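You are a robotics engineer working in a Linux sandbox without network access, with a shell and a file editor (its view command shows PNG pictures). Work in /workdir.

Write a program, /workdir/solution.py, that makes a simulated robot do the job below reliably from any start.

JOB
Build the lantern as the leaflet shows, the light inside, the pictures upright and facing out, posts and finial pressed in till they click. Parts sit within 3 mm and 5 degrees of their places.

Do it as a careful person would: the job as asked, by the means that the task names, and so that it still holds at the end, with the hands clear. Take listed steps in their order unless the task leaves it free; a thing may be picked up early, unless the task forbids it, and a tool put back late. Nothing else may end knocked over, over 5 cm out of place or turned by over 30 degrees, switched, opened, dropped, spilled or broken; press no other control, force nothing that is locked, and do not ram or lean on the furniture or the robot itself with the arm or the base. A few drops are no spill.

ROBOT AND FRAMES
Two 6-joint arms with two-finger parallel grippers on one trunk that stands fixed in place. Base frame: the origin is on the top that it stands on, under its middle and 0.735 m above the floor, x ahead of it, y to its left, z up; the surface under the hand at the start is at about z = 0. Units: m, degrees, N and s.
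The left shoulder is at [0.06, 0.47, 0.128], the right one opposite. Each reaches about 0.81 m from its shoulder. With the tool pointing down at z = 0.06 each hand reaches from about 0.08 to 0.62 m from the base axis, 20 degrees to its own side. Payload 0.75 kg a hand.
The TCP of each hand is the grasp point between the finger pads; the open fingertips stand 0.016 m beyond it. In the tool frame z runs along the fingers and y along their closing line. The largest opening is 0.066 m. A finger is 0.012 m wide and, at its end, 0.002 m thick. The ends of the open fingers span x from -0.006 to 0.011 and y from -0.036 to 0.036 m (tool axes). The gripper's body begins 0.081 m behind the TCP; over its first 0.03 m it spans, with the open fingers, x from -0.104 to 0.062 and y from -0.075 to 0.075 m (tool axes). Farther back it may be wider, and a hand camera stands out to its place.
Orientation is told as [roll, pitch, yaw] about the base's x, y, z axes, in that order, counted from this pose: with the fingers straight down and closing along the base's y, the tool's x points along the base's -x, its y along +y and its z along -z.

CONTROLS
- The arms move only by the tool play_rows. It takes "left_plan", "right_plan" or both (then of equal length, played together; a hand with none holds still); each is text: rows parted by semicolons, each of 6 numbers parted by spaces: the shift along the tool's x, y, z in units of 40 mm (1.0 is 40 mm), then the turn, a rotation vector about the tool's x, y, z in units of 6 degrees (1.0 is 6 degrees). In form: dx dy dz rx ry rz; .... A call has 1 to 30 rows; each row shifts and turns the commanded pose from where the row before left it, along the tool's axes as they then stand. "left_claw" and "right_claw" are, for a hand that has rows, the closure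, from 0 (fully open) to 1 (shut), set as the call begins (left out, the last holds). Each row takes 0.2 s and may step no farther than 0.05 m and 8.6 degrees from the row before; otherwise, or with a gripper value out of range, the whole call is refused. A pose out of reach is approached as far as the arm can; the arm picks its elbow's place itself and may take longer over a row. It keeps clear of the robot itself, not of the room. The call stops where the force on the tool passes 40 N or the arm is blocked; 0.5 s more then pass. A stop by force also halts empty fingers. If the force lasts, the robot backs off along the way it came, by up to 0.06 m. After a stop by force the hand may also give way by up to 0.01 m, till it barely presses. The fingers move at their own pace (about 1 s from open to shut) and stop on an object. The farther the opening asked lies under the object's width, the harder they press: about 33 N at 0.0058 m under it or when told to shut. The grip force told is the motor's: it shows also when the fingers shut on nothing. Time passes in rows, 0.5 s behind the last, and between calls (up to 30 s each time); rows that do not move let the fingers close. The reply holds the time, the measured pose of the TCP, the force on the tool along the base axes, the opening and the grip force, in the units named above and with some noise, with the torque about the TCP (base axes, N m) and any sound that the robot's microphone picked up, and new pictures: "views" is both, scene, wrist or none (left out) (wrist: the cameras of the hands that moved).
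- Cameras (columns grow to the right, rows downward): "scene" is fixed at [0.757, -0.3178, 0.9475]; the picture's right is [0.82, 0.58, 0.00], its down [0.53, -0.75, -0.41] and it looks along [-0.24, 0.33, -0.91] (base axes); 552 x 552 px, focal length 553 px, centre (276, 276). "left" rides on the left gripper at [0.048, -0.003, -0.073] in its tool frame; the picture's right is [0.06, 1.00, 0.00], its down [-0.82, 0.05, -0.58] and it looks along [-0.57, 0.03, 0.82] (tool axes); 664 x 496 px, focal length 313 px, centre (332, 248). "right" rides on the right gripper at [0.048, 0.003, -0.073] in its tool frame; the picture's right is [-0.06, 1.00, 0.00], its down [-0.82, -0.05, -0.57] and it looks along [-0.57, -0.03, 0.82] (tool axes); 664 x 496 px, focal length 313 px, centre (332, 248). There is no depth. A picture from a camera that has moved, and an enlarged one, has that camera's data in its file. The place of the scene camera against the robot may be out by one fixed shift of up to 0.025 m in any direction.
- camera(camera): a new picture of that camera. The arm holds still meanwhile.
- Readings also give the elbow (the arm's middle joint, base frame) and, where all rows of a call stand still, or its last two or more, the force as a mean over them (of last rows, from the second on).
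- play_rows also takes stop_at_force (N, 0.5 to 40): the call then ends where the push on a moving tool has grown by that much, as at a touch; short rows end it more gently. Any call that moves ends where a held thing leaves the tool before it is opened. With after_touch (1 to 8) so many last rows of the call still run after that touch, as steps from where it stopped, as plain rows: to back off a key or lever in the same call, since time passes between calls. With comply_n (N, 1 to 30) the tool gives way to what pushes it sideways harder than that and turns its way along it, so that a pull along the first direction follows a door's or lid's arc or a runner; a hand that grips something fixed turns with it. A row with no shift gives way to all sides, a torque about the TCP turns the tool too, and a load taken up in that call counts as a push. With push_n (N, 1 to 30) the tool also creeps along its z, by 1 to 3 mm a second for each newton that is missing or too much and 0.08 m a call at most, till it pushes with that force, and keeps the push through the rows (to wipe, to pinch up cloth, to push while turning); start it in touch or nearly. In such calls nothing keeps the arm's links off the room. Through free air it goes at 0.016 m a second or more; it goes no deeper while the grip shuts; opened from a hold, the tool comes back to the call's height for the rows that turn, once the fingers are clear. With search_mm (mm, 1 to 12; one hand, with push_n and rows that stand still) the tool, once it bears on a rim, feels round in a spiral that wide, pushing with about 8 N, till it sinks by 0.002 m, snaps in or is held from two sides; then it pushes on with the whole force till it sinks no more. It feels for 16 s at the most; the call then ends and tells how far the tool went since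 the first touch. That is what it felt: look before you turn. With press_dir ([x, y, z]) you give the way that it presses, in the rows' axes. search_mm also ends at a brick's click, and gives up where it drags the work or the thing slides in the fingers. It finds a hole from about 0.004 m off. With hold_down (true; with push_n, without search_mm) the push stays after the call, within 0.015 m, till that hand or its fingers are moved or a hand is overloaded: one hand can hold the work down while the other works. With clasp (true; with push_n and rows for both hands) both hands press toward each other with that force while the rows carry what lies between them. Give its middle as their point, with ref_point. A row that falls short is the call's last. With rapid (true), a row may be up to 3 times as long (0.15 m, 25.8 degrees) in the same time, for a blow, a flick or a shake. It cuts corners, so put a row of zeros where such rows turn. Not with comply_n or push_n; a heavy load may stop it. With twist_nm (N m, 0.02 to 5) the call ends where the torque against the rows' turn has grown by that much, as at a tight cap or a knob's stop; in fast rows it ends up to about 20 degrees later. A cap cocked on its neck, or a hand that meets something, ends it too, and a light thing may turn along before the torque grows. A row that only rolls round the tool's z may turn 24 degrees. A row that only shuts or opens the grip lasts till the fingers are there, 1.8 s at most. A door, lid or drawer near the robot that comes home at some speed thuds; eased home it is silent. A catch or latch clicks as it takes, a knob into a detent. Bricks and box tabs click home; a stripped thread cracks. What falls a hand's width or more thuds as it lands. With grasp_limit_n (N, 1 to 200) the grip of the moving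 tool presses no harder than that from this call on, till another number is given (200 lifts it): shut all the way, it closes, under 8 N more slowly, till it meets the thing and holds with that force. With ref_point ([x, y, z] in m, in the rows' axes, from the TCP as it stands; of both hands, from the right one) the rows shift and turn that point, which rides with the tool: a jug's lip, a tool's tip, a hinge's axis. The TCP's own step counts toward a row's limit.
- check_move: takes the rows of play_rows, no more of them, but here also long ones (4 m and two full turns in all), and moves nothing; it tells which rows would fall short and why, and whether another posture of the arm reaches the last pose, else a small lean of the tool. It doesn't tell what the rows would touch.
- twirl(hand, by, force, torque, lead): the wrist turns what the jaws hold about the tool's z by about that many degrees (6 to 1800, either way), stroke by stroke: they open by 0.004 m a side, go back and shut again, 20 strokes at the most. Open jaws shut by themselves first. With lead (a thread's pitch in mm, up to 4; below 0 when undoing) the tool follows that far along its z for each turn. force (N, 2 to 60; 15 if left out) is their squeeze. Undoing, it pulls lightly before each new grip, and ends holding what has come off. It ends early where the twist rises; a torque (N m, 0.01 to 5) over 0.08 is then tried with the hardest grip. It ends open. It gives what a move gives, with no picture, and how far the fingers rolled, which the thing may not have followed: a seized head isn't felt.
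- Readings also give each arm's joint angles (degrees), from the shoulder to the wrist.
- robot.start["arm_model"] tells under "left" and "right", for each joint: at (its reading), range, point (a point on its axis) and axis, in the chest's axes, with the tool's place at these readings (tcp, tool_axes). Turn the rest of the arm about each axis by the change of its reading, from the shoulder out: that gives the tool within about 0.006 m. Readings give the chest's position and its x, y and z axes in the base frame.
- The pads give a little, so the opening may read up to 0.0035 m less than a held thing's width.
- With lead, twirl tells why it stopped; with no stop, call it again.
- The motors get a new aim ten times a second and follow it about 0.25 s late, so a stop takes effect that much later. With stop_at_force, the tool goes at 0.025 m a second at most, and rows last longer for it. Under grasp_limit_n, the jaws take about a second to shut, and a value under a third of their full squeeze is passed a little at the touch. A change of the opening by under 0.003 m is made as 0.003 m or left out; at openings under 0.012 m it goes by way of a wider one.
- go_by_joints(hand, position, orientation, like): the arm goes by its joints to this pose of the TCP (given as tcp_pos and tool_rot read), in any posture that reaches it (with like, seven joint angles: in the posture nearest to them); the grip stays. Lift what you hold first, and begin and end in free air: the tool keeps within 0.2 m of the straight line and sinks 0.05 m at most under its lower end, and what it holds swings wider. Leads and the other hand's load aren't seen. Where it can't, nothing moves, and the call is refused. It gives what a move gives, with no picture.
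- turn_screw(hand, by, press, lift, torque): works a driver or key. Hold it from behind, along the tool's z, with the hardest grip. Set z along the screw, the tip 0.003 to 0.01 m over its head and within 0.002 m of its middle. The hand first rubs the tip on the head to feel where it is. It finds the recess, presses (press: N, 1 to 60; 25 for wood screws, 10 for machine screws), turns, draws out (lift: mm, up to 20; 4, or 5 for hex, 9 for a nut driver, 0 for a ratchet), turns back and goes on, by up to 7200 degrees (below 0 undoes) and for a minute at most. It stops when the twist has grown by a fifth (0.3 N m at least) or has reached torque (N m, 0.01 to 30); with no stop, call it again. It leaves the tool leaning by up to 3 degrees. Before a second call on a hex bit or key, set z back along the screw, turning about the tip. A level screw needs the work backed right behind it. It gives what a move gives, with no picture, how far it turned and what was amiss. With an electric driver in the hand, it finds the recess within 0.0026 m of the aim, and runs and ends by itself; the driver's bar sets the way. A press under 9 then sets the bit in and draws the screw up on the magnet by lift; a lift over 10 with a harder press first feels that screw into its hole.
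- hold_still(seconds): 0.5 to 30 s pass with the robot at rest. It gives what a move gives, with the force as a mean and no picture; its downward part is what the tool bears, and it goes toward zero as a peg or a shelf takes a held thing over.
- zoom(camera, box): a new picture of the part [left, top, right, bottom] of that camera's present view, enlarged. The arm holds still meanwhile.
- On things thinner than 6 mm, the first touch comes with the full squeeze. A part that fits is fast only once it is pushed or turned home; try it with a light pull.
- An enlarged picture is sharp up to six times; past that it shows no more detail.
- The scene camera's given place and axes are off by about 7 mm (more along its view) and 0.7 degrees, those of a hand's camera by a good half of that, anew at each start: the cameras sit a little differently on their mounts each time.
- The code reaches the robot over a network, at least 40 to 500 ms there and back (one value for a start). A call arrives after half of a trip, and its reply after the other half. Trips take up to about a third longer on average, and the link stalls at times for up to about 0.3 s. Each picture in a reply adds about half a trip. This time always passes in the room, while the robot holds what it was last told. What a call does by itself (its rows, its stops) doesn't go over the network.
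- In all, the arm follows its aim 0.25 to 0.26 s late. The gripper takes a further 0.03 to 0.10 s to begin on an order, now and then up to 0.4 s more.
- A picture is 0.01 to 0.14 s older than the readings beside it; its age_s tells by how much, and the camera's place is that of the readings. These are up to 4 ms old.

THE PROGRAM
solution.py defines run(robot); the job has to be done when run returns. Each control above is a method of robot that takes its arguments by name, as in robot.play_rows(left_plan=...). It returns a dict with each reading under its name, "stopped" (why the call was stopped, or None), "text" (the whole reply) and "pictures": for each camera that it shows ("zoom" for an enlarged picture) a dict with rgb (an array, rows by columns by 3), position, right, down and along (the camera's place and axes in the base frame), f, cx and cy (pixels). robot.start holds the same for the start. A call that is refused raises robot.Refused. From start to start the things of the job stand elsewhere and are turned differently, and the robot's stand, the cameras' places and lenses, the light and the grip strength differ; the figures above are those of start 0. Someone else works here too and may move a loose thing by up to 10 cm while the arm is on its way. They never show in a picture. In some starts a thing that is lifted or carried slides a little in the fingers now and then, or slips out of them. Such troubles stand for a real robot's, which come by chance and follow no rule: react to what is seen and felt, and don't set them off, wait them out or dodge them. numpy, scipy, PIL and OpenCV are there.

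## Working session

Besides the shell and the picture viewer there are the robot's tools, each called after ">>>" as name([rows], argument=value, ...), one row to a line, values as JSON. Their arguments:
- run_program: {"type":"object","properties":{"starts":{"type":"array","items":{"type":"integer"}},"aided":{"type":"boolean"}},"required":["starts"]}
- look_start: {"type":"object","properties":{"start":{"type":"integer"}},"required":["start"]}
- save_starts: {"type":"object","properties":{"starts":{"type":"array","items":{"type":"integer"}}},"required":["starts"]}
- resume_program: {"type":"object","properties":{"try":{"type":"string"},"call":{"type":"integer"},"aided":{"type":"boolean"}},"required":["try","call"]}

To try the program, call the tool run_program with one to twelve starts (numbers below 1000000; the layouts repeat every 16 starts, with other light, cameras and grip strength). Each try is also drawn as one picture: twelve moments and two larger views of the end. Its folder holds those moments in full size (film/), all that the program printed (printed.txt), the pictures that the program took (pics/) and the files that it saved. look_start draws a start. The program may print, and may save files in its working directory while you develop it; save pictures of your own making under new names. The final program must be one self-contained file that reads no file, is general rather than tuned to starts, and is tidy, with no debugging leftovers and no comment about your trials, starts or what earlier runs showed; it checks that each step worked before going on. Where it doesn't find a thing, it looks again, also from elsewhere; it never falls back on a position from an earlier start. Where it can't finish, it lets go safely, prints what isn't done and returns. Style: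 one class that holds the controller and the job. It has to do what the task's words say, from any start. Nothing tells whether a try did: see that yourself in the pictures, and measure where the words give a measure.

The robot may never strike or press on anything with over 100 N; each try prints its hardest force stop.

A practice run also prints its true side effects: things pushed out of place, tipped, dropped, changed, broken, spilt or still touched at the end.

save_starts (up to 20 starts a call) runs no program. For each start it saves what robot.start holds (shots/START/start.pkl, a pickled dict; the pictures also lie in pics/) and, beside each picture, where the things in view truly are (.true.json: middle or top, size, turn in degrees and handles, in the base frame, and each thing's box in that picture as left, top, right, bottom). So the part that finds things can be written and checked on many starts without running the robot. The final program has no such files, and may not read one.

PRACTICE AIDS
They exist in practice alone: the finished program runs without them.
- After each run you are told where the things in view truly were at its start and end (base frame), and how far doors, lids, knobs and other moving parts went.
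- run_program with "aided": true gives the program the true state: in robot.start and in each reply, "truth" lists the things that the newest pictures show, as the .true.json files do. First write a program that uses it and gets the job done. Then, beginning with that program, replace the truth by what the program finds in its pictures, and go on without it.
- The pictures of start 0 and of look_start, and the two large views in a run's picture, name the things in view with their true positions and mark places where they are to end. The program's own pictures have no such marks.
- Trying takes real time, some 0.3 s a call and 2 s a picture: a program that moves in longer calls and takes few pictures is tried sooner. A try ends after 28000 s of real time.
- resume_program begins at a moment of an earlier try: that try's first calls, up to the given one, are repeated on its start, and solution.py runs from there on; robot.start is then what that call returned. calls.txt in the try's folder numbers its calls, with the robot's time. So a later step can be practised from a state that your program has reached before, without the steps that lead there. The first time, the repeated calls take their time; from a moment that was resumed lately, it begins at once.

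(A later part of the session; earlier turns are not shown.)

```bash
cd /workdir && cat src/e_arm.py src/f_robot.py
```

```text
# ---------------------------------------------------------------- the arm

UPPER, CRANK, FORE, HAND = np.hypot(0.3, 0.06), np.arctan2(0.06, 0.3), 0.3, 0.2
LOWEST = np.array([-100, -60, 27, -140, 18, -168]) * DEG
HIGHEST = np.array([100, 67, 150, 140, 121, 168]) * DEG
LEVER = np.array([0.6, 0.6, 0.45, 0.22, 0.22, 0.1])
STIFFNESS = np.array([43, 265, 227, 78, 37, 10.4])
FRICTION = np.array([0.25, 0.7, 0.45, 0.15, 0.17, 0.28]) * DEG
RUN_UP = np.array([0.45, 0.4, 0.6, 1.0, 1.0, 1.0]) * DEG


def chain(shoulder, q):
    """The tool's pose, and a point and the direction of each joint's axis."""
    swing = about_z(q[0])
    fore = swing @ about_y(q[1] + q[2])
    elbow = shoulder + UPPER * swing @ about_y(q[1] + CRANK)[:, 2]
    wrist = elbow + FORE * fore[:, 2]
    rolled = fore @ about_z(q[3])
    rot = rolled @ about_y(q[4]) @ about_z(q[5])
    points = np.array([shoulder, shoulder, elbow, wrist, wrist, wrist])
    axes = np.array([Z, swing[:, 1], swing[:, 1], fore[:, 2], rolled[:, 1], rot[:, 2]])
    return pose(wrist + HAND * rot[:, 2], rot), points, axes


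def jacobian(shoulder, q):
    tool, points, axes = chain(shoulder, q)
    return np.c_[np.cross(axes, tool[:3, 3] - points), axes].T


def joints_for(shoulder, tool, near=None):
    """Joint angles for a tool pose, elbow up; beyond reach the arm is simply stretched."""
    wrist = tool[:3, 3] - HAND * tool[:3, 2] - shoulder
    bend = np.arccos(np.clip((wrist @ wrist - UPPER ** 2 - FORE ** 2) / (2 * UPPER * FORE), -1, 1))
    lean = np.arctan2(np.hypot(*wrist[:2]), wrist[2]) - np.arctan2(FORE * np.sin(bend), UPPER + FORE * np.cos(bend))
    swing = np.arctan2(wrist[1], wrist[0])
    m = (about_z(swing) @ about_y(lean + bend)).T @ tool[:3, :3]
    q = np.array([swing, lean - CRANK, bend + CRANK, np.arctan2(m[1, 2], m[0, 2]),
                  np.arccos(np.clip(m[2, 2], -1, 1)), np.arctan2(m[2, 1], -m[2, 0])])
    return q if near is None else near + (q - near + np.pi) % (2 * np.pi) - np.pi


def in_range(q, margin=0.0):
    return bool((q > LOWEST + margin).all() and (q < HIGHEST - margin).all())


def weight_levers(shoulder, q):
    """The moment of the arm's own weight about each joint, in N m."""
    tool, points, axes = chain(shoulder, q)
    places = np.array([(points[1] + points[2]) / 2, (points[2] + points[3]) / 2,
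                       apply(tool, (-0.01, 0, -0.12))])
    loads = np.array([0.72, 0.62, 0.52])[:, None] * -9.8 * Z
    borne = (0, 0, 1, 2, 2, 2)
    return np.array([axes[j] @ np.cross(places[borne[j]:] - points[j], loads[borne[j]:]).sum(axis=0)
                     for j in range(6)])


def row_text(poses):
    rows = []
    for a, b in zip(poses, poses[1:]):
        step = inverse(a) @ b
        rows.append(" ".join("%.5f" % v for v in np.r_[step[:3, 3] / 0.04, turn_vector(step[:3, :3]) / (6 * DEG)]))
    return ";".join(rows)


def arm_balls(shoulder, q, balls):
    """The hand's balls and some along the two links, in the world."""
    tool, points, _ = chain(shoulder, q)
    shares = np.linspace(0, 1, 6)[1:, None]
    links = np.vstack([points[1] + shares * (points[2] - points[1]), points[2] + shares * (points[3] - points[2])])
    return np.vstack([placed(tool, balls), np.c_[links, np.full(len(links), 0.037)]])


def span(a, b):
    """About how far the hand goes between two sets of joint angles."""
    return np.linalg.norm((b - a) * LEVER)


# ---------------------------------------------------------------- learning an arm's errors

def nearness(a, b, width):
    return np.exp(-0.5 * cdist(a * LEVER, b * LEVER, "sqeuclidean") / width ** 2)


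def posture(shoulder, q, mileage):
    """The ways in which the true tool pose may differ from the read one: everywhere, nearby, by play."""
    rates, whole = jacobian(shoulder, q), np.eye(6)
    whole[:3, 3:] = np.cross(np.eye(3), chain(shoulder, q)[0][:3, 3] - shoulder)
    return SimpleNamespace(
        q=q, mileage=mileage,
        everywhere=np.c_[whole @ np.sqrt(spread(12, 0.7)), rates * 1.5 * DEG,
                         rates * weight_levers(shoulder, q) * 0.2 * DEG],
        nearby=np.c_[rates * 0.6 * DEG, np.sqrt(spread(1.5, 0.3))],
        play=np.c_[rates * 0.1 * DEG, np.sqrt(spread(0.3, 0.05))])


def stacked(postures):
    return SimpleNamespace(**{key: np.vstack([getattr(p, key) for p in postures]) for key in vars(postures[0])})


def kinship(a, b):
    """Covariance between the reading errors at two stacks of postures."""
    each = np.ones((6, 6))
    return (a.everywhere @ b.everywhere.T + a.nearby @ b.nearby.T * np.kron(nearness(a.q, b.q, 0.15), each)
            + a.play @ b.play.T * np.kron(np.exp(-np.abs(a.mileage - b.mileage.T) / 0.01), each))


def error_model(sights):
    """Regression over sights: (posture, error seen there, its covariance)."""
    postures, errors, noises = zip(*sights)
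    postures = stacked(postures)
    weights = np.linalg.inv(kinship(postures, postures) + block_diag(*noises))
    return SimpleNamespace(postures=postures, weights=weights, gains=weights @ np.concatenate(errors))


def reading_error(model, at):
    """The step from the read tool pose to the true one, and its covariance."""
    at = stacked([at])
    if model is None:
        return np.zeros(6), kinship(at, at)
    kin = kinship(at, model.postures)
    return kin @ model.gains, kinship(at, at) - kin @ model.weights @ kin.T


def leads(shoulder, seen, qs, sides):
    """How far each joint's aim has to lead its angle, at rest after moving to these sides.

    seen holds earlier (angles, sides, leads); a side of 0 marks a joint that told nothing.
    """
    count = len(seen)
    angles = np.array([s[0] for s in seen] + list(qs))
    signs = np.array([s[1] for s in seen] + list(sides))
    sag = np.array([weight_levers(shoulder, q) for q in angles]) / STIFFNESS
    result = signs * FRICTION - sag
    close, closest = (nearness(angles, angles[:count], width) for width in (0.15, 0.015))
    for j in range(6):
        use = np.flatnonzero(signs[:count, j])
        if len(use):
            side, load = signs[:, j], sag[:, j] / DEG
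            terms = np.c_[0.3 + 0 * side, 0.4 * load, 0.25 * side, 0.2 * side * np.abs(load)]
            alike = np.outer(side, side[use])
            kin = (terms @ terms[use].T + close[:, use] * (0.12 ** 2 + 0.08 ** 2 * alike)
                   + closest[:, use] * 0.08 ** 2 * (1 + alike))
            missed = np.array([seen[k][2][j] for k in use]) - result[use, j]
            result[count:, j] += kin[count:] @ np.linalg.solve(kin[use] + 0.1 ** 2 * np.eye(len(use)), missed)
    return result[count:]


def eased(count):
    """Shares of a way that starts and ends slowly, in steps of at most 1 / count."""
    steps = np.r_[0.3, 0.7, np.ones(max(int(np.ceil(count - 2.1)), 0)), 0.7, 0.3, 0.1]
    return np.cumsum(steps) / steps.sum()


def strain(q):
    """How awkward a posture is."""
    bend, wrist = (q[2] - CRANK) / DEG, q[4] / DEG
    return (max(50 - bend, 0) / 20) ** 2 + (max(45 - wrist, 0) / 20) ** 2 + (max(abs(q[3]) / DEG - 70, 0) / 40) ** 2


# ---------------------------------------------------------------- the controller and the job

def tool_reading(state, name):
    rot = Rotation.from_euler("xyz", state[name + "_tool_rot"], degrees=True)
    return pose(state[name + "_tcp_pos"], rot.as_matrix() @ DOWN)


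def camera_reading(picture):
    rot = Rotation.from_matrix(np.c_[picture["right"], picture["down"], picture["along"]])
    return pose(picture["position"], rot.as_matrix())


def camera_node(name, picture, parent, mm, deg):
    at = camera_reading(picture) if parent is None else inverse(parent.at) @ camera_reading(picture)
    axes = np.kron(np.eye(2), at[:3, :3])
    return node(name, at, parent=parent, cov=axes @ spread(mm, deg) @ axes.T, wide=view_of(picture, None))


def new_arm(start, name):
    tool = node(name, tool_reading(start, name), cov=None)
    chest = pose(start["chest position"], np.transpose(start["chest axes"]))
    shoulder = apply(chest, start["arm_model"][name]["point"][1])
    fingers = [node("finger", np.eye(4), finger_mesh(side, backs), tool, tracked=backs[0] < 30, masks=True, side=side)
               for side in (1, -1) for backs in ((25, 0), (97, 65, 42, 28, 25))]
    return SimpleNamespace(
        name=name, tool=tool, shoulder=shoulder, fingers=fingers,
        palm=node("palm", np.eye(4), PALM, tool, tracked=False, masks=True),
        lens=node("lens", np.eye(4), LENS, tool, tracked=False, masks=True),
        forearm=node("forearm", np.eye(4), FOREARM, tracked=False, masks=True),
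        camera=camera_node(name, start["pictures"][name], tool, (3, 3, 6), 0.4),
        q=joints_for(shoulder, tool.at), aim=None, side=np.zeros(6), edge=np.zeros(6),
        mileage=0.0, rests=[], sights=[], errors=None, held=None)


class LanternBuilder:
    """Moves the arms, keeps a model of the table up to date from the pictures, and builds the lantern."""

    def __init__(self, robot):
        self.robot = robot
        self.state = dict(robot.start)
        self.dice = np.random.default_rng(0)
        self.arms = [new_arm(robot.start, name) for name in HANDS]
        self.scene = camera_node("scene", robot.start["pictures"]["scene"], None, (8, 8, 14), 0.9)
        self.things, self.fitting = [], None
        self.heading, self.shunned, self.daring = None, [], 0.0
        self.set_kit()
        self.sense()

    # ------------------------------------------------------------ readings

    def call(self, control, **arguments):
        try:
            reply = getattr(self.robot, control)(**arguments)
        except self.robot.Refused as refusal:
            raise RuntimeError(f"{control} was refused: {refusal}") from None
        heard = str(reply.get("heard"))
        if self.fitting and ("snap" in heard or "pop" in heard):
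            self.fitting.clicked = "pop" not in heard
        self.state.update(reply)
        self.sense()
        return reply

    def sense(self):
        for arm in self.arms:
            arm.read, arm.gap = tool_reading(self.state, arm.name), self.state[arm.name + "_finger_gap"]
            arm.force = np.array(self.state[arm.name + "_contact_force"])
            q = joints_for(arm.shoulder, arm.read)
            arm.mileage, arm.q = arm.mileage + span(arm.q, q), q
            error, arm.tool.cov = self.error_at(arm, q)
            arm.tool.at = nudged(arm.read, error)
            for finger in arm.fingers:
                finger.at = pose(Y * finger.side * arm.gap / 2)
            points = chain(arm.shoulder, q)[1]
            arm.forearm.at = pose(points[2], about_z(q[0]) @ about_y(q[1] + q[2]))

    def error_at(self, arm, q):
        return reading_error(arm.errors, posture(arm.shoulder, q, arm.mileage + span(arm.q, q)))

    def joints_to_read(self, arm, tool):
        """The joint angles that the arm will read when its tool truly has this pose."""
        q = joints_for(arm.shoulder, tool)
        for _ in range(3):
            q = joints_for(arm.shoulder, nudged(tool, -self.error_at(arm, q)[0]), q)
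        return q

    def other(self, arm):
        return self.arms[arm is self.arms[0]]

    # ------------------------------------------------------------ moving the joints

    def jump(self, arm, q):
        """Gives the arm an absolute aim, from which rows can then be counted."""
        tool = chain(arm.shoulder, q)[0]
        angles = Rotation.from_matrix(tool[:3, :3] @ DOWN).as_euler("xyz", degrees=True)
        self.call("go_by_joints", hand=arm.name, position=tool[:3, 3].tolist(), orientation=angles.tolist())
        arm.aim, arm.side = q, np.zeros(6)

    def play(self, arm, aims, **options):
        """Plays joint aims as rows, split where they would be too long; tells why they were stopped, if they were."""
        rows = [arm.aim]
        for aim in aims:
            last = rows[-1]
            step = step_between(chain(arm.shoulder, last)[0], chain(arm.shoulder, aim)[0])
            count = 1 + int(max(np.linalg.norm(step[:3]) / 0.046, np.linalg.norm(step[3:]) / (8 * DEG)))
            rows += [last + (aim - last) * (k + 1) / count for k in range(count)]
        for first in range(0, len(rows) - 1, 30):
            part = rows[first:first + 31]
            options[arm.name + "_plan"] = row_text([chain(arm.shoulder, q)[0] for q in part])
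            reply = self.call("play_rows", **options)
            arm.aim = part[-1]
            if reply["stopped"]:
                self.jump(arm, self.idle_aim(arm))
                return reply["stopped"]
        return None

    def drive(self, arm, path, free=True, **options):
        """Leads the read joint angles along a path, allowing for each joint's sag and friction.

        Where the hand ends in free air, the leads that the joints needed are noted for next time.
        """
        here, side, run, sides = arm.q, arm.side, np.zeros(6), []
        for q in path:
            moving = np.abs(q - here) > np.where(np.sign(q - here) == side, 0.02, 0.07) * DEG
            heading = np.where(moving, np.sign(q - here), side)
            run = np.where(heading == side, run, 0) + moving * np.abs(q - here)
            here, side = np.where(moving, q, here), heading
            sides.append(side)
        lead = leads(arm.shoulder, arm.rests, [arm.q, *path], [arm.side, *sides])
        gone = np.cumsum(np.abs(np.diff([arm.q, *path], axis=0)), axis=0)
        unturned = np.cumprod(np.array(sides) * arm.side > 0, axis=0)
        aims = path + lead[1:] + (arm.edge - lead[0]) * unturned * np.exp(-gone / (2 * DEG))
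        aims[:, 2] = np.maximum(aims[:, 2], CRANK + 5 * DEG)
        stopped = self.play(arm, aims, **options)
        if stopped:
            raise RuntimeError(f"the {arm.name} arm was {stopped}")
        arm.side, arm.edge = side, arm.aim - (arm.q if free else path[-1])
        if free:
            arm.rests = (arm.rests + [(arm.q, side * (run > 0.3 * DEG), arm.edge)])[-120:]

    @staticmethod
    def idle_aim(arm):
        return arm.q + leads(arm.shoulder, arm.rests, [arm.q], [np.zeros(6)])[0]

    def rest(self, arm):
        """Takes the lead off the joints, so that they do not creep on."""
        self.play(arm, [self.idle_aim(arm)])
        arm.side = np.zeros(6)

    @staticmethod
    def opening(arm, gap):
        return {arm.name + "_claw": float(np.clip(1 - gap / WIDEST, 0, 1))}

    def claw(self, arm, gap):
        self.play(arm, [arm.aim], **self.opening(arm, gap))

    def line(self, arm, start, end, step):
        """Joint angles along a straight way between two true tool poses."""
        way = step_between(start, end)
        shares = eased(max(np.linalg.norm(way[:3]), 0.15 * np.linalg.norm(way[3:])) / step)
        return np.array([self.joints_to_read(arm, nudged(start, way * share)) for share in shares])

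    def glide(self, arm, tool, step=0.012, free=True):
        """Moves the tool straight to a true pose."""
        self.drive(arm, self.line(arm, arm.tool.at, tool, step), free)

    def land(self, arm, tool, onward=()):
        """Comes down to a true pose with every joint sliding, which ends the same way each time.

        From there the tool goes on through the onward poses, where it may touch something.
        """
        goal = self.joints_to_read(arm, tool)
        run = goal - self.joints_to_read(arm, shifted(tool, Z * 0.014))
        run = np.where(run < -0.05 * DEG, -1, 1) * np.maximum(np.abs(run), RUN_UP)
        path = [(arm.q + goal - run) / 2, goal - run, goal - run, *(goal - np.outer(1 - eased(4), run))]
        self.drive(arm, np.array(path + [self.joints_to_read(arm, at) for at in onward]), free=not onward)

    def press(self, arm, forces):
        """Pushes straight down at the fingertips with one force after the other, till the part clicks."""
        rates = jacobian(arm.shoulder, arm.q)
        torques = -(rates[:3] + np.cross(rates[3:].T, arm.read[:3, :3] @ PINCH).T)[2]
        start = arm.q + leads(arm.shoulder, arm.rests, [arm.q], [np.clip(torques / 0.1, -1, 1)])[0]
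        for force in forces:
            aim = start + force * torques / STIFFNESS
            if self.play(arm, [(arm.aim + aim) / 2, aim, aim]) or self.fitting.clicked:
                break
        self.play(arm, [(arm.aim + self.idle_aim(arm)) / 2, self.idle_aim(arm)])
        arm.side = np.zeros(6)

    # ------------------------------------------------------------ keeping clear

    def balls_of(self, arm, gap=None, held=True):
        balls = hand_balls(arm.gap if gap is None else gap)
        balls[:, 3] += 0.02 * np.maximum(-balls[:, 2], 0)
        return np.vstack([balls, placed(arm.held.at, part_balls(arm.held))]) if arm.held and held else balls

    def filled(self, arm, tool=None):
        """The balls that the arm fills at a true tool pose, or where it is."""
        q = joints_for(arm.shoulder, arm.tool.at if tool is None else tool)
        return arm_balls(arm.shoulder, q, self.balls_of(arm))

    def space(self, arm, without=(), gap=None, held=True, others=None):
        """What the arm has to keep clear of; `others` are balls, the other arm's if not given."""
        without = [*without, *(each.held for each in self.arms)]
        things = [item for item in self.things if not any(item is other for other in without)]
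        return SimpleNamespace(arm=arm, boxes=boxes_of(things), balls=self.balls_of(arm, gap, held),
                               others=self.filled(self.other(arm)) if others is None else others)

    @staticmethod
    def room(space, q):
        balls = arm_balls(space.arm.shoulder, q, space.balls)
        room = gaps(balls, space.boxes).min()
        return min(room, gap_between(balls, space.others) - 0.008) if len(space.others) else room

    def cost(self, space, tool, least=1.5 * MM, ample=10 * MM):
        """How awkward and tight a true tool pose is; infinite where it cannot be taken."""
        arm, wrist, least = space.arm, tool[:3, 3] - HAND * tool[:3, 2], least - self.daring
        if wrist[2] < 0.05 or np.linalg.norm(wrist - arm.shoulder) > UPPER + FORE - 0.003:
            return np.inf
        q = joints_for(arm.shoulder, tool)
        room = self.room(space, q) if in_range(q) else -np.inf
        if room <= least:
            return np.inf
        read = joints_for(arm.shoulder, nudged(tool, -self.error_at(arm, q)[0]))
        setbacks = sum(its_arm is arm and span(q, goal) < 0.04 for its_arm, goal in self.shunned)
        tight = (max(ample - room, 0) / (ample - least)) ** 2
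        return strain(read) + 2 * tight + 2 * setbacks if in_range(read) else np.inf

    def route(self, space, start, goal, margin, headroom):
        """A way through joint space, found in a lazily checked road map."""
        shoulder = space.arm.shoulder

        def room_at(q):
            hand = placed(chain(shoulder, q)[0], space.balls)
            return min(self.room(space, q), (hand[:, 2] - hand[:, 3]).min() - headroom)

        ends = [(q, room_at(q) - 2 * MM) for q in (start, goal)]

        def clear(q):
            return room_at(q) >= min([margin] + [room + 0.2 * span(q, end) for end, room in ends])

        def passable(a, b):
            shares = np.linspace(0, 1, 3 + int(span(a, b) / 0.01))[1:-1]
            return all(clear(a + (b - a) * s) for s in self.dice.permutation(shares))

        if passable(start, goal):
            return [start, goal]
        above = [joints_for(shoulder, shifted(chain(shoulder, q)[0], Z * rise))
                 for q in (start, goal) for rise in (0.04, 0.1)]
        stops = [start, goal] + [q for q in above if in_range(q) and clear(q)]
        for scatter in (0.05, 0.08, 0.12, 0.2):
            for share in np.clip(self.dice.uniform(-0.3, 1.3, 70), 0, 1):
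                aside = self.dice.normal(size=6) * 0.7 - (0, 1, 0, 0, 0, 0)
                q = start + (goal - start) * share + scatter * aside / LEVER
                if in_range(q) and clear(q):
                    stops.append(q)
            lengths, checked = cdist(stops * LEVER, stops * LEVER) + 0.06, set()
            for _ in range(250):
                far, before = dijkstra(lengths, indices=1, return_predecessors=True)
                if np.isinf(far[0]):
                    break
                way = [0]
                while way[-1] != 1:
                    way.append(before[way[-1]])
                for a, b in zip(way, way[1:]):
                    if (a, b) not in checked and not passable(stops[a], stops[b]):
                        lengths[a, b] = lengths[b, a] = np.inf
                        break
                    checked.add((a, b))
                else:
                    return [stops[k] for k in way]
        return None

    def travel(self, arm, tool, **options):
        """Takes the tool to a true pose by a clear way."""
        start, goal = joints_for(arm.shoulder, arm.tool.at), joints_for(arm.shoulder, tool)
        self.heading, space = (arm, goal), self.space(arm)
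        way = self.route(space, start, goal, 0.025, HEADROOM) or self.route(space, start, goal, 0.008, 0)
        if way is None:
            raise RuntimeError(f"the {arm.name} arm has no clear way")
        path = []
        for a, b in zip(way, way[1:]):
            path += [a + (b - a) * s for s in eased(max(span(a, b) / 0.03, np.linalg.norm(b - a) / (7 * DEG)))]
        self.drive(arm, np.array([self.joints_to_read(arm, chain(arm.shoulder, q)[0]) for q in path]), **options)

    @staticmethod
    def parking(arm):
        return pose(arm.shoulder + (0.3, 0, 0.13), DOWN)

    def park(self, arm):
        self.travel(arm, self.parking(arm))

    def make_way(self, arm, tools):
        """Sends the other arm off if it is near any of these tool poses."""
        other = self.other(arm)
        if min(gap_between(self.filled(arm, tool), self.filled(other)) for tool in tools) < 0.05:
            self.park(other)
```

```bash
cd /workdir && cat src/g_sight.py
```

```text
    # ------------------------------------------------------------ looking

    def snap(self, camera, focus=None, radius=0.06):
        """A new view from a camera, enlarged round the focus if there is one."""
        if focus is not None:
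            local, size = apply(inverse(world(camera)), focus), np.array(camera.wide.size)
            half = size * np.clip(radius * camera.wide.f / max(local[2], NEAR) / size.min(), 1 / 12, 1 / 2)
            middle = np.clip(pixels(camera.wide, local), half, size - half)
            box = np.round(np.r_[middle - half, middle + half]).astype(int).tolist()
            return view_of(self.call("zoom", camera=camera.name, box=box)["pictures"]["zoom"], camera)
        return view_of(self.call("camera", camera=camera.name)["pictures"][camera.name], camera)

    def close_ups(self, part, cameras, point=None):
        """Views of a part: whole ones from a hand that is at it, enlarged ones from farther off."""
        focus, views = apply(world(part), part.middle if point is None else point), []
        for camera in cameras:
            near = np.linalg.norm(world(camera)[:3, 3] - focus) < 0.16
            views.append(self.snap(camera) if near else self.snap(camera, focus, part.radius + 0.04))
        return views

    def all_cameras(self):
        return [arm.camera for arm in self.arms] + [self.scene]

    def bodies(self):
        return self.things + [part for arm in self.arms for part in (*arm.fingers, arm.palm, arm.lens, arm.forearm)]

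    def family(self, part):
        """A part with all that stands on it."""
        return [other for other in [self.base, *self.parts] if rides_on(other, part)]

    def measure(self, views, part=None, doubts=()):
        """Fits the hands, the cameras, the loose base and a part to the views, and learns the arms' errors."""
        bodies, base = self.bodies(), self.base
        frames = [arm.tool for arm in self.arms] + [self.scene, base] + ([part] if part else [])
        expected, before = [frame.at for frame in frames], [np.trace(arm.tool.cov) for arm in self.arms]
        self.scene.cov = self.scene.cov + spread(0.1, 0.02)
        base.cov = base.cov + doubt(base, 0.3, 0.3)
        for arm in self.arms:
            own = [view for view in views if view.camera is arm.camera]
            if own and np.trace(arm.tool.cov[:3, :3]) > (1.2 * MM) ** 2:
                lock_on(own, bodies, arm.tool, [t for t in self.things if t is not arm.held], widening(arm.tool.cov))
        if np.trace(base.cov[:3, :3]) > (1.5 * MM) ** 2 and not base.lost:
            lock_on(views, bodies, base, self.family(base), widening(base.cov))
        if part:
            lock_on(views, bodies, part, [part], [doubt(part, *each) for each in doubts], part.good)
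        result = fit(views, bodies, [(f, at, f.cov + spread(0.005, 0.001)) for f, at in zip(frames, expected)])
        share, length = support(result, self.family(base))
        if length > 60 and share < 0.6:
            for frame, at in zip(frames, expected):
                frame.at = at
            base.cov = base.cov + doubt(base, *JOLT)
            raise RuntimeError("the base is not where it was")
        for k, frame in enumerate(frames):
            frame.cov = result.cov[6 * k:6 * k + 6, 6 * k:6 * k + 6]
        for arm, unsure in zip(self.arms, before):
            if any(view.camera is arm.camera for view in views) and np.trace(arm.tool.cov) < 0.8 * unsure:
                error, noise = step_between(arm.read, arm.tool.at), arm.tool.cov + spread(0.05, 0.02)
                arm.sights = (arm.sights + [(posture(arm.shoulder, arm.q, arm.mileage), error, noise)])[-70:]
                arm.errors = error_model(arm.sights)
        return result

    def sees(self, part, views, doubts):
        """Measures a part, and tells whether it is there; one that is hidden is taken to be."""
        expected = part.at
        if glance(views, self.bodies(), part, [part])[1] < HIDDEN:
            self.measure(views)
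            return True
        there = evidence(*support(self.measure(views, part, doubts), [part])) > -1.5
        if not there:
            part.at = expected
        return there

    # ------------------------------------------------------------ watching with a free hand

    @staticmethod
    def lookouts(arm, focus):
        """Tool poses from which the hand's camera has the focus clear of its fingers."""
        mount = arm.camera.at
        sight = mount[:3, :3] @ unit((0, -0.33, 1))
        pitch = np.arctan2(sight[0], sight[2])
        for bearing, rise, distance, roll in itertools.product(
                range(0, 360, 15), (25, 35, 48, 62), (0.2, 0.27, 0.35), (0, 90, 180, 270)):
            rot = about_z(bearing * DEG) @ about_y((90 + rise) * DEG) @ about_z(roll * DEG)
            eye = focus - distance * rot[:, 2]
            rot = rot @ about_y(-pitch)
            yield pose(eye - rot @ mount[:3, 3], rot)

    def watch(self, arm, focus, busy=()):
        """Puts the hand where its camera sees the focus past all things and past the other arm at its busy poses."""
        other, camera = self.other(arm), arm.camera
        crowd = np.vstack([self.filled(other, tool) for tool in [other.tool.at, *busy]])
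        blinds = np.vstack([self.filled(other, tool) for tool in busy or [other.tool.at]])
        space, now = self.space(arm, others=crowd), joints_for(arm.shoulder, arm.tool.at)
        scene_line, tries, rated = unit(focus - self.scene.at[:3, 3]), [], []
        for tool in [arm.tool.at, *self.lookouts(arm, focus)]:
            q, eye = joints_for(arm.shoulder, tool), tool @ camera.at
            line, (u, v) = focus - eye[:3, 3], pixels(camera.wide, apply(inverse(eye), focus)) / camera.wide.size
            if in_range(q, 3 * DEG) and abs(u - 0.5) < 0.3 and 0.08 < v < 0.36 and line @ eye[:3, 2] > 0.1:
                effort = 0.3 * strain(q) + 0.8 * span(now, q) + 0.4 * (tool is not arm.tool.at)
                tries.append((effort + 2 * np.linalg.norm(line) + 3 * (unit(line) @ scene_line) ** 2, tool, q, line))
        for cost, tool, q, line in sorted(tries, key=FIRST):
            if len(rated) > 5 and cost > min(rated, key=FIRST)[0]:
                break
            if self.room(space, q) > 0.035:
                ray = np.c_[focus - np.outer(np.linspace(0.03, 0.2, 18), unit(line)), np.zeros(18)]
                free = min(gaps(ray, space.boxes).min(), gap_between(ray, blinds) + 0.005)
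                rated.append((cost + 3 * np.clip(1 - free / 0.012, 0, 1.5), tool))
        tool = min(rated, key=FIRST)[1] if rated else self.parking(arm)
        if tool is not arm.tool.at:
            self.travel(arm, tool)
            self.rest(arm)
            self.measure([self.snap(camera)])

    # ------------------------------------------------------------ finding the kit

    def set_kit(self):
        """Makes the model of the board and what stands on it; the leaflet's stand is a slope behind it.

        The panels lean loosely in their racks, so their edges are not used to measure anything else.
        """
        self.board = board = thing("board", np.eye(4))
        self.base = thing("base", pose(Z * 18 * MM), board)
        self.base.cov = doubt(self.base, 0.5, 0.5)
        self.posts = [thing("post", pose(np.r_[at, 11] * MM), board) for at in POST_HOLDERS]
        self.panels = [thing("panel", pose(np.r_[at, 0] * MM), board) for at in PANEL_RACKS]
        for panel in self.panels:
            panel.tracked = False
        self.puck, self.roof, self.finial = (thing(name, np.eye(4), board) for name in ("puck", "roof", "finial"))
        self.parts = [self.puck, *self.posts, *self.panels, self.roof, self.finial]
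        self.kit = [board, self.base, *self.posts, *self.panels]
        self.kit += [thing("holder", pose(np.r_[at, 0] * MM), board) for at in POST_HOLDERS + [FINIAL_HOLDER]]
        self.kit += [thing("rack", pose(np.r_[at, 0] * MM), board) for at in PANEL_RACKS]
        self.leaflet = thing("leaflet", pose((-0.195, 0, -BOARD_TOP), about_y(-27.5 * DEG)), board)

    def calibrate_camera(self, arm):
        """Finds how the hand's camera sits on its mount from the outline of the fingers."""
        camera, prior = arm.camera, (arm.camera, arm.camera.at, arm.camera.cov)
        views = [view_of(self.robot.start["pictures"][arm.name], camera), self.snap(camera)]
        coarse(views, arm.fingers, camera, camera.cov)
        fit(views, arm.fingers, [prior], (12, 6, 4))

    def blobs(self, view, part):
        """Where patches of the part's colour lie that the model does not explain, the best in size first."""
        green, gold, wood = hues(view.rgb)
        light = view.rgb.mean(axis=2)
        shades = {GREEN: green, GOLD: gold * (light > 35), WHITE: (1 - green) * (1 - wood) * (light > 150)}
        mask, bodies = shades[part.tone] > 0.5, self.bodies()
        drawn, leaflet = render(view, bodies), [k for k, body in enumerate(bodies) if body is self.leaflet]
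        explained = np.isin(drawn.tone[drawn.face], (part.tone, HOLE)) | np.isin(drawn.body[drawn.face], leaflet)
        mask &= ~ndimage.binary_dilation(explained, iterations=2)
        labels, _ = ndimage.label(ndimage.binary_dilation(mask, iterations=2))
        camera, found = world(view.camera), []
        for k, box in enumerate(ndimage.find_objects(labels)):
            rows, columns = np.nonzero((labels[box] == k + 1) & mask[box])
            middle = columns.mean() + box[1].start, rows.mean() + box[0].start
            ray = camera[:3, :3] @ np.r_[(middle - view.centre) / view.f, 1]
            depth = (0.025 - camera[2, 3]) / min(ray[2], -1e-3)
            place, size = camera[:3, 3] + depth * ray, len(rows) * (depth / view.f) ** 2
            if 0.2 < place[0] < 0.74 and abs(place[1]) < 0.6 and part.area / 8 < size < part.area * 6:
                found.append((abs(np.log(size / part.area)), place))
        return [place for _, place in sorted(found, key=FIRST)]

    def find_kit(self):
        """Finds the board by the green base on it, and ties the world frame to it."""
        board, kit = self.board, self.kit
        bodies, scene = self.bodies() + kit, (self.scene, self.scene.at, self.scene.cov)
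        view, tries = self.snap(self.scene, (0.38, -0.04, 0), 0.45), []
        for place in self.blobs(view, self.base)[:5]:
            board.at = pose((*place[:2], BOARD_TOP))
            coarse([view], bodies, board, spread((12, 12, 8), (0.7, 0.7, 5)))
            tries.append((support(fit([view], bodies, [(board, board.at, spread(10, 2))]), kit)[0], board.at))
        share, seen = max(tries, key=FIRST, default=(0, None))
        if share < 0.4:
            return False
        board.at = pose((*seen[:2, 3], BOARD_TOP), about_z(np.arctan2(seen[1, 0], seen[0, 0])))
        self.scene.at = board.at @ inverse(seen) @ self.scene.at
        on_table = board, board.at, spread((15, 15, 0.01), (0.01, 0.01, 6))
        self.scene.cov = fit([view], bodies, [scene, on_table]).cov[:6, :6]
        fit([view], bodies, [scene])
        self.things, leaflet = kit + [self.leaflet], self.leaflet
        if lock_on([view], self.bodies(), leaflet, [leaflet], widening(spread((15, 20, 1), (0.2, 0.5, 3))), 0.7) < 0.4:
            leaflet.boxes = leaflet.boxes + (0.015, 0, 0, 0.015, 0.03, 0, 0)
        leaflet.tracked = False
        return True

    def face_panel(self, panel):
        """Measures how a panel leans in its rack, and turns its model so that x points out of the picture."""
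        view, = self.close_ups(panel, [self.scene])
        bodies, panel.tracked = self.bodies(), True
        lock_on([view], bodies, panel, [panel], [doubt(panel, *each) for each in LEANS], panel.good)
        panel.tracked = False
        drawn = render(view, bodies)
        face = np.isin(drawn.body[drawn.face], [k for k, body in enumerate(bodies) if body is panel])
        light = view.rgb.mean(axis=2)[ndimage.binary_erosion(face, iterations=12)]
        if len(light) > 2000:
            pictured = np.percentile(light, 3) < 0.75 * np.percentile(light, 80)
            if pictured != (apply(inverse(world(panel)), self.scene.at[:3, 3])[0] > 0):
                panel.at = panel.at @ pose(rot=about_z(np.pi))
        panel.home = panel.at

    def find_hands(self):
        """Lets each hand look at the base from high up, and moves the world frame to where the arms have it."""
        for arm in self.arms:
            side = np.sign(arm.shoulder[1])
            rot = about_z(side * 90 * DEG) @ about_y(40 * DEG) @ about_z(np.pi) @ DOWN
            self.travel(arm, pose(self.board.at[:3, 3] + (-0.03, side * 0.17, 0.2), rot))
            self.measure([self.snap(arm.camera)])
        shift = np.mean([step_between(arm.tool.at, arm.read) for arm in self.arms], axis=0) * (1, 1, 0, 0, 0, 0)
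        for frame in (self.board, self.scene):
            frame.at = nudged(frame.at, shift)
        for arm in self.arms:
            arm.sights = [(at, error + shift, noise) for at, error, noise in arm.sights]
            arm.errors = error_model(arm.sights) if arm.sights else None
        self.sense()

    # ------------------------------------------------------------ finding loose parts

    def recognise(self, part, place, views):
        """Tries the ways a part can rest at about this place, and keeps the one that the views bear out best."""
        family, tries = self.family(part), []
        bodies = [body for body in self.bodies() if not rides_on(body, part)] + family
        tools = [(arm.tool, arm.tool.at, arm.tool.cov) for arm in self.arms if arm.camera is views[0].camera]
        floor = BOARD_TOP * (np.abs(apply(inverse(self.board.at), place)[:2]) < (0.15, 0.3)).all()
        ray = world(views[0].camera)[:3, 3] - place
        for tilt, height, yaws in part.rests:
            middle = place + ray * (floor + height * MM - place[2]) / ray[2]
            for yaw in yaws:
                at = pose(middle, about_z(yaw * DEG) @ about_y(tilt * DEG)) @ pose(-part.middle)
                part.at = expected = inverse(self.board.at) @ at
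                cov = doubt(part, 5 + 40 * part.radius, (10, 10, 14))
                coarse(views, bodies, part, cov)
                share, length = support(fit(views, bodies, [(part, expected, cov), *tools]), family)
                tries.append((evidence(share, length), share * (length > HIDDEN), part.at))
                for tool, at, _ in tools:
                    tool.at = at
        _, share, part.at = max(tries, key=FIRST)
        part.cov = doubt(part, 2, 3)
        return share

    def spot(self, part, views):
        """Looks for a loose part in the views, and enters it in the model if it is there."""
        self.things = [item for item in self.things if not rides_on(item, part)]
        part.parent, part.lost = self.board, True
        for view in views:
            for place in self.blobs(view, part)[:4]:
                if self.recognise(part, place, [self.snap(view.camera, place, part.radius + 0.03)]) > FOUND:
                    self.things += self.family(part)
                    part.lost = part.studied = False
                    return

    def study(self, part):
        """Looks at a part from a hand as well, since one view leaves its place and tilt in doubt."""
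        place = apply(world(part), part.middle)
        arm = min(self.arms, key=lambda each: np.linalg.norm(place - each.shoulder) + bool(each.held))
        self.watch(arm, place)
        views = [self.snap(camera, place, part.radius + 0.03) for camera in (arm.camera, self.scene)]
        part.lost, part.studied = self.recognise(part, place, views) < FOUND, True

    def scene_views(self):
        middle = self.board.at[:3, 3]
        return [self.snap(self.scene, middle + (0, side * 0.22, 0), 0.3) for side in (-1, 1)]

    def search_views(self):
        """Ever more views of the table: as it is, with the arms out of the way, then from the hands."""
        yield from self.scene_views()
        for arm in self.arms:
            self.park(arm)
        yield from self.scene_views()
        for out, ahead in itertools.product((0.26, 0.08), (0.1, -0.1)):
            for arm in self.arms:
                self.watch(arm, apply(self.board.at, (ahead, np.sign(arm.shoulder[1]) * out, 0)))
                yield self.snap(arm.camera)

    def in_place(self, part):
        """Whether the scene camera leaves the part where the model has it."""
        share, length = glance(self.close_ups(part, [self.scene]), self.bodies(), part, self.family(part))
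        return length < 15 or share > 0.45

    def review(self):
        """Checks that the loose things still lie where the model has them, and looks for those that do not."""
        for part in (self.base, self.puck, self.roof, self.finial):
            if part.parent is self.board and not part.lost:
                part.lost = not self.in_place(part)
        for part in self.parts:
            if part.parent is self.base and part.lost:
                part.lost = not self.in_place(part)
                part.seated &= not part.lost
        for part in (*self.posts, *self.panels):
            if part.lost and any(item is part for item in self.things):
                part.parent, part.at = self.board, part.home
                part.lost = not self.in_place(part)
        for part in (self.base, *self.parts):
            if part.lost:
                self.spot(part, self.search_views())
        for part in (self.base, *self.parts):
            if not part.studied:
                self.study(part)
```

```bash
cd /workdir && cat src/h_hand.py
```

```text
    # ------------------------------------------------------------ choosing how to hold a part

    def leaving(self, space, tool):
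        """The cost and the shift by which the open hand comes and goes: along the fingers, or else straight up."""
        for extra, shift in ((0, -tool[:3, 2] * BACK), (1, Z * BACK)):
            cost = extra + 0.2 * sum(self.cost(space, shifted(tool, shift * share)) for share in (0.5, 1))
            if cost < np.inf:
                return cost, shift
        return np.inf, -tool[:3, 2] * BACK

    def visit_cost(self, space, tool, rise):
        """The cost of a tool pose with its ways in and out, empty and laden."""
        total = self.cost(space, tool)
        if total < np.inf:
            total += 0.7 * self.cost(space, shifted(tool, Z * rise))
        return total + self.leaving(space, tool)[0] if total < np.inf else total

    def space_round(self, arm, part, opening):
        """The room for a hand that opens or shuts round a part, the other arm aside."""
        space = self.space(arm, [part], part.width + opening, held=False, others=[])
        space.balls = np.vstack([space.balls, *(finger[:15] for finger in finger_pair(part.width))])
        return space

    def grips(self, part):
        """The grips of both hands in which nothing but the fingertips comes near the part."""
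        boxes, balls = boxes_of([node(part.name, np.eye(4), boxes=part.boxes)]), hand_balls(part.width + OPENING)
        return [(arm, dislike, grip) for dislike, grip in GRIPS[part.name] for arm in self.arms
                if gaps(placed(grip, balls), boxes, table=False).min() > 0.5 * MM]

    def holds(self, part, at, opening, grips=None, rise=LIFT):
        """The ways to hold a part at a pose, best first; `grips` are (arm, cost so far, tool pose on the part)."""
        spaces = {arm.name: self.space_round(arm, part, opening) for arm in self.arms}
        alike = [at @ pose(rot=about_z(2 * np.pi * k / part.turns)) for k in range(part.turns)]
        found = []
        for arm, so_far, grip in sorted(self.grips(part) if grips is None else grips, key=lambda g: g[1]):
            if any(so_far > hold.cost + 4 for hold in found):
                break
            cost, turned = min(((self.visit_cost(spaces[arm.name], p @ grip, rise), p) for p in alike),
                               key=FIRST)
            if cost < np.inf:
                found.append(SimpleNamespace(cost=cost + so_far, arm=arm, grip=grip, at=turned, then=None))
        return sorted(found, key=COST)

    def endings(self, part, seat, grips=None):
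        """The ways to hold a part that bring it into a seat of the base."""
        short = SLIDE if part.name == "panel" else 0
        return self.holds(part, shifted(world(self.base) @ seat, Z * short), RELEASE, grips, part.entry + HOVER - short)

    def beginnings(self, part, onward=None):
        """The ways to hold a part where it is now, or those of them that are among the onward ones."""
        holder = self.holder(part)
        if holder:
            return [SimpleNamespace(cost=0, arm=holder, grip=inverse(part.at), at=world(part), then=None)]
        return self.holds(part, world(part), OPENING, onward and [(h.arm, h.cost, h.grip) for h in onward])

    def holder(self, part):
        return next((arm for arm in self.arms if arm.held is part), None)

    def stages(self, part):
        """Poses on free patches of the board, in which the part could be laid down to be gripped anew."""
        boxes, (tilt, height, _) = self.space(self.arms[0], without=[part, self.board]).boxes, part.rests[0]
        grid = itertools.product(np.arange(-0.11, 0.12, 0.03), np.arange(-0.26, 0.27, 0.03), [(height + 2) * MM])
        spots = apply(self.board.at, list(grid))
        room = gaps(np.c_[spots, np.zeros(len(spots))], boxes, table=False) - part.radius
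        order = np.argsort(cdist(spots, [arm.shoulder for arm in self.arms]).min(axis=1) - 10 * np.minimum(room, 0.035))
        chosen = []
        for spot in spots[order][room[order] > 0.012]:
            if all(np.linalg.norm(spot - other) > 0.08 for other in chosen):
                chosen.append(spot)
        return [pose(spot, about_z(yaw * DEG) @ about_y(tilt * DEG)) @ pose(-part.middle)
                for spot in chosen[:8] for yaw in (ALL_ROUND if tilt else [0])]

    def by_stage(self, part, firsts, stages):
        """Holds that lay the part down at one of the stages, (pose, cost from there on); `then` is that pose."""
        ways = []
        for stage, onward in stages:
            for laid in self.holds(part, stage, RELEASE, [(h.arm, h.cost, h.grip) for h in firsts[:6]])[:1]:
                first = next(h for h in firsts if h.grip is laid.grip and h.arm is laid.arm)
                ways.append(SimpleNamespace(**vars(first) | dict(cost=laid.cost + onward + DETOUR, then=laid.at)))
        return sorted(ways, key=COST)

    def rated(self, part, stages, endings):
        """The best few stages, each with the cost of bringing the part on from there."""
        grips = [(h.arm, h.cost, h.grip) for h in endings[:10]]
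        rated = [(stage, hold.cost) for stage in stages for hold in self.holds(part, stage, OPENING, grips)[:1]]
        return sorted(rated, key=lambda pair: pair[1])[:24]

    def by_hand(self, part, firsts, onward):
        """Holds from which the other hand can take the part over in an onward hold; `then` is that hold."""
        balls, ways = hand_balls(part.width + OPENING), []
        taken = [(hold, placed(hold.grip, balls)) for hold in sorted(onward, key=COST)]
        for first in firsts:
            giver, best = placed(first.grip, balls), None
            for hold, taker in taken:
                if best and best[0] <= hold.cost:
                    break
                if hold.arm is not first.arm and first.grip[:3, 2] @ hold.grip[:3, 2] < 0.6:
                    apart = gap_between(giver, taker)
                    cost = hold.cost + 2 * np.clip(1 - (apart - 0.014) / 0.012, 0, 1) ** 2
                    if apart > 0.014 and not (best and best[0] <= cost):
                        best = cost, hold
            if best:
                ways.append(SimpleNamespace(**vars(first) | dict(cost=first.cost + best[0] + DETOUR, then=best[1])))
        return sorted(ways, key=COST)

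    def plan(self, part, seat):
        """The first hold of the best way to bring a part into a seat, or None."""
        endings, holder = self.endings(part, seat), self.holder(part)
        if holder:
            ways = self.endings(part, seat, [(holder, 0, inverse(part.at))])
        else:
            ways = self.beginnings(part, endings) if endings else []
        if not ways or ways[0].cost > (PLAIN + 2 * DETOUR if holder else PLAIN):
            firsts = self.beginnings(part)
            if part.name == "panel":
                anyhow = [SimpleNamespace(cost=cost, arm=arm, grip=grip) for arm, cost, grip in self.grips(part)[::3]]
                ways += self.by_hand(part, firsts, endings + self.by_hand(part, anyhow, endings))
            elif firsts:
                ways += self.by_stage(part, firsts, self.rated(part, self.stages(part), endings))
        return min(ways, key=COST, default=None)

    def meeting(self, giver, taker, grip):
        """A pose in the air at which one hand can take a part, in this grip, from the other."""
        part, tries = giver.held, []
        grips = (giver, inverse(part.at)), (taker, grip)
        places = self.dice.uniform((0.36, -0.1, 0.18), (0.52, 0.1, 0.32), (6000, 3))
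        for place, rot in zip(places, Rotation.random(len(places), random_state=0).as_matrix()):
            at = pose(place, rot) @ pose(-part.middle)
            qs = [joints_for(arm.shoulder, at @ on_part) for arm, on_part in grips]
            if all(in_range(q, 6 * DEG) for q in qs):
                rising = sum((1 + (at @ on_part)[2, 2]) ** 2 for _, on_part in grips)
                tries.append((sum(strain(q) + 0.5 * span(arm.q, q) for q, (arm, _) in zip(qs, grips)) + rising, at))
        for _, at in sorted(tries, key=FIRST)[:200]:
            poses = [(arm, at @ on_part @ pose(-Z * back)) for arm, on_part in grips for back in (0, BACK)]
            links = [self.filled(arm, tool)[-10:] for arm, tool in poses[::2]]
            costs = (self.cost(self.space(arm, others=[]), tool, 0.03, 0.04) for arm, tool in poses)
            if gap_between(*links) > 0.03 and all(cost < 3 for cost in costs):
                return at
        raise RuntimeError("the hands cannot meet")

    # ------------------------------------------------------------ taking and letting go

    @staticmethod
    def hang(part, parent):
        part.at, part.parent = inverse(world(parent)) @ world(part), parent

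    def reach_for(self, arm, part, grip):
        """Brings the open fingers round a part, by sight."""
        tool, giver = world(part) @ grip, self.holder(part)
        away = self.leaving(self.space_round(arm, part, OPENING), tool)[1]
        if not giver:
            self.make_way(arm, [tool, shifted(tool, away), shifted(tool, Z * LIFT)])
        self.travel(arm, shifted(tool, away), **self.opening(arm, part.width + OPENING))
        cameras, part.tracked = self.all_cameras() if giver else [arm.camera, self.scene], True
        strays = LEANS if part.name == "panel" and not giver else STRAYS
        for share, doubts in ((0.35, strays), (0, [(0.7, 1), (2, 3)])):
            seen = self.sees(part, self.close_ups(part, cameras), doubts)
            if not giver and (not seen or np.linalg.norm((world(part) @ grip - tool)[:3, 3]) > 0.012):
                part.lost = not seen
                raise RuntimeError(f"the {part.name} is not where it was")
            self.glide(arm, shifted(world(part) @ grip, away * share))
        for _ in range(2):
            if np.linalg.norm((world(part) @ grip - arm.tool.at)[:3, 3]) > 1.3 * MM:
                self.glide(arm, world(part) @ grip)

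    @staticmethod
    def gripped(arm, part):
        return max(part.width - 5 * MM, 1 * MM) < arm.gap < part.width + 3 * MM

    def close_on(self, arm, part, grip):
        """Shuts the fingers, and hangs the part on the hand if they have stopped at its width."""
        self.rest(arm)
        self.claw(arm, 0)
        if not self.gripped(arm, part):
            self.withdraw(arm, part, OPENING)
            part.lost = part.parent is self.board
            raise RuntimeError(f"the fingers missed the {part.name}")
        self.hang(part, arm.tool)
        part.at = shifted(part.at, -Y * apply(part.at @ grip, PINCH)[1])
        arm.held = part

    def withdraw(self, arm, part, opening):
        self.claw(arm, part.width + opening)
        self.glide(arm, shifted(arm.tool.at, self.leaving(self.space_round(arm, part, opening), arm.tool.at)[1]))

    def feel_hold(self, arm):
        """Tells from the opening of the fingers whether the part is still between them."""
        part = arm.held
        if not self.gripped(arm, part):
            self.hang(part, self.board)
            arm.held, part.lost = None, True
        return not part.lost

    def check_hold(self, arm, cameras, point=None):
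        """Measures how a part lies in the hand; it may have slid, or slipped out."""
        part = arm.held
        views = self.close_ups(part, cameras, point)
        if not self.feel_hold(arm):
            raise RuntimeError(f"the {part.name} has left the hand")
        self.sees(part, views, SLIDES)

    def lift(self, arm):
        """Raises the held part till it is out of whatever it stood in."""
        balls, boxes, rise = placed(world(arm.held), part_balls(arm.held)), self.space(arm).boxes, LIFT
        while rise < 0.12 and gaps(balls + (0, 0, rise - 0.01, 0), boxes).min() < 0:
            rise += 0.01
        self.glide(arm, shifted(arm.tool.at, Z * rise), step=0.008)

    def take(self, arm, part, grip):
        self.reach_for(arm, part, grip)
        self.close_on(arm, part, grip)
        self.lift(arm)
        self.check_hold(arm, [arm.camera, self.scene])

    def let_go(self, arm, parent=None):
        part, arm.held = arm.held, None
        part.seated = parent is self.base
        if parent:
            self.hang(part, parent)
        self.rest(arm)
        self.withdraw(arm, part, RELEASE)

    def hand_over(self, giver, taker, grip):
        part = giver.held
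        tool = self.meeting(giver, taker, grip) @ inverse(part.at)
        self.make_way(giver, [tool])
        self.travel(giver, tool)
        self.rest(giver)
        self.check_hold(giver, [giver.camera, self.scene])
        self.reach_for(taker, part, grip)
        self.close_on(taker, part, grip)
        self.let_go(giver)
        self.check_hold(taker, self.all_cameras())

    def lay_down(self, arm, at):
        part = arm.held
        tool = at @ inverse(part.at)
        self.make_way(arm, [tool, tool @ pose(-Z * BACK), shifted(tool, Z * LIFT)])
        self.travel(arm, shifted(tool, Z * LIFT))
        for height, step in ((0.01, 0.012), (0, 0.004)):
            self.check_hold(arm, [arm.camera, self.scene])
            self.glide(arm, shifted(at, Z * height) @ inverse(part.at), step, free=height > 0)
        self.let_go(arm, self.board)

    def set_aside(self, arm, stages=()):
        """Lays what the hand holds at the best of these rated stages, or else on any free patch of the board."""
        part, holds = arm.held, self.beginnings(arm.held)
        ways = self.by_stage(part, holds, stages) or self.by_stage(part, holds, [(at, 0) for at in self.stages(part)])
        if not ways:
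            self.daring = min(self.daring + 2 * MM, DARING)
            raise RuntimeError(f"there is no room to put the {part.name} down")
        self.lay_down(arm, ways[0].then)

    def fetch(self, part, seat):
        """Gets the part into a hand that can bring it to the seat; returns that hand and the seat as turned for it."""
        for _ in range(6):
            hold, holder = self.plan(part, seat), self.holder(part)
            if hold is None:
                self.daring = min(self.daring + 2 * MM, DARING)
                raise RuntimeError(f"no grip brings the {part.name} to its place")
            if not holder:
                self.take(hold.arm, part, inverse(world(part)) @ hold.at @ hold.grip)
            elif hold.then is None:
                return holder, pose(seat[:3, 3], world(self.base)[:3, :3].T @ hold.at[:3, :3])
            elif part.name == "panel":
                self.hand_over(holder, hold.then.arm, hold.then.grip)
            else:
                self.lay_down(holder, hold.then)
                self.review()
        raise RuntimeError(f"the {part.name} does not lie well in the hand")

    # ------------------------------------------------------------ setting a part in its seat

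    def tool_for(self, arm, at):
        """The tool pose that has the held part at a pose on the base."""
        return world(self.base) @ at @ inverse(arm.held.at)

    def off_seat(self, part, seat):
        """How far a part is from a pose on the base: shift and turn, in that pose's axes."""
        return step_between(np.eye(4), inverse(world(self.base) @ seat) @ world(part))

    def gauge(self, arm, at):
        """Looks at the foot of the held part with all cameras, and tells how far it is from a pose on the base."""
        self.check_hold(arm, self.all_cameras(), np.zeros(3))
        return self.off_seat(arm.held, at)

    def carry(self, arm, seat):
        """Carries the held part over its seat, with the other hand watching."""
        part = arm.held
        over, entering = (self.tool_for(arm, shifted(seat, Z * height)) for height in (part.entry + HOVER, part.entry))
        focus = apply(world(self.base), seat[:3, 3] + Z * part.entry)
        self.watch(self.other(arm), focus, [over, entering, entering @ pose(-Z * BACK)])
        self.travel(arm, over)
        self.gauge(arm, seat)

    def enter(self, arm, poses):
        """Rehearses the descent to the first of these poses on the base, then makes it and goes on through the rest."""
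        for rehearsal in range(5):
            self.land(arm, self.tool_for(arm, poses[0]))
            if np.linalg.norm(self.gauge(arm, poses[0]) * (1, 1, 0.3, 0.02, 0.02, 0.02)) < (0.5 + 0.4 * rehearsal) * MM:
                break
        self.base.cov = self.base.cov + doubt(self.base, *JOLT)
        self.land(arm, self.tool_for(arm, poses[0]), [self.tool_for(arm, at) for at in poses[1:]])

    def set_in(self, arm, seat):
        """Lowers the held part into its seat, and presses a post or the finial till it clicks."""
        part = arm.held
        self.enter(arm, [shifted(seat, Z * height) for height in np.arange(part.entry + 0.004, -0.002, -0.002)])
        for force in (2, 6, 12, 18):
            self.press(arm, [force])
            off = self.gauge(arm, seat)
            if not 3 * MM < off[2] < part.entry - 1.5 * MM or np.linalg.norm(off[:2]) > 1.5 * MM:
                break
        if not part.clicked and (off[2] > part.entry / 2 or np.linalg.norm(off[:2]) > 3 * MM):
            raise RuntimeError(f"the {part.name} caught on the rim")
        if part.name in CLICKING and not part.clicked:
            self.press(arm, range(12, part.push + 1, 4))
        self.let_go(arm, self.base)

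    def slide_in(self, arm, seat):
        """Sets one corner of a panel into a groove, leans on that post till the other is in, and lets it down."""
        part = arm.held
        side = np.sign(apply(inverse(part.at), -Z * HAND)[1])
        corner, poses = Y * side * PANEL_SIZE[1] / 2 * MM, []
        for depth, inward, slant in PANEL_ENTRY:
            at = pose(corner + Z * (part.entry - depth * MM) - Y * side * inward * MM, turn(-X * side * slant * DEG))
            poses.append(seat @ at @ pose(-corner))
        self.enter(arm, poses)
        off = self.gauge(arm, seat)
        if off[2] + abs(off[3]) * PANEL_SIZE[1] / 2 * MM > part.entry - 3 * MM or abs(off[0]) > 2 * MM:
            raise RuntimeError("the panel caught on a post")
        for height in (0.055, SLIDE):
            self.glide(arm, self.tool_for(arm, shifted(seat, Z * height)), step=0.005, free=False)
        self.let_go(arm, self.base)

    def inspect(self, part, seat):
        """Checks that a part which was let go in its seat sits there."""
        self.base.cov = self.base.cov + doubt(self.base, *JOLT)
        part.parent, part.at = self.base, seat
        seen = self.sees(part, self.close_ups(part, self.all_cameras()), SEATINGS)
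        off = self.off_seat(part, seat)
        sits = seen and np.linalg.norm(off[:3] * (1, 1, 0.5)) < 2.5 * MM and np.linalg.norm(off[3:5]) < 4 * DEG
        if not sits and not part.clicked:
            part.seated, part.lost = False, not seen
            raise RuntimeError(f"the {part.name} does not sit in its place")
        part.at = seat

    def press_home(self, part):
        """Takes a post by its pin or the finial by its ball, so that the fingers cannot slide down, and presses."""
        grips = [(arm, leaning(tilt), over_ledge(part.ledge, tilt))
                 for tilt in range(-90, 91, 10) for arm in self.arms]
        for hold in self.holds(part, world(part), OPENING, grips)[:1]:
            self.reach_for(hold.arm, part, inverse(world(part)) @ hold.at @ hold.grip)
            self.rest(hold.arm)
            try:
                self.claw(hold.arm, 0)
                self.press(hold.arm, (10, 20, 26, 31, 36, 44))
            finally:
                self.withdraw(hold.arm, part, RELEASE)

    def install(self, part, seat):
        """Brings a part into a seat of the base, and checks that it sits there."""
        self.fitting = part
        if part.lost or self.base.lost:
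            raise RuntimeError(f"the {part.name if part.lost else 'base'} is not to be found")
        if not part.seated:
            arm, seat = self.fetch(part, seat)
            self.carry(arm, seat)
            (self.slide_in if part.name == "panel" else self.set_in)(arm, seat)
        self.inspect(part, seat)
        if part.name in CLICKING and not part.clicked:
            self.press_home(part)
            self.inspect(part, seat)
            if not part.clicked:
                raise RuntimeError(f"the {part.name} has not clicked")
```

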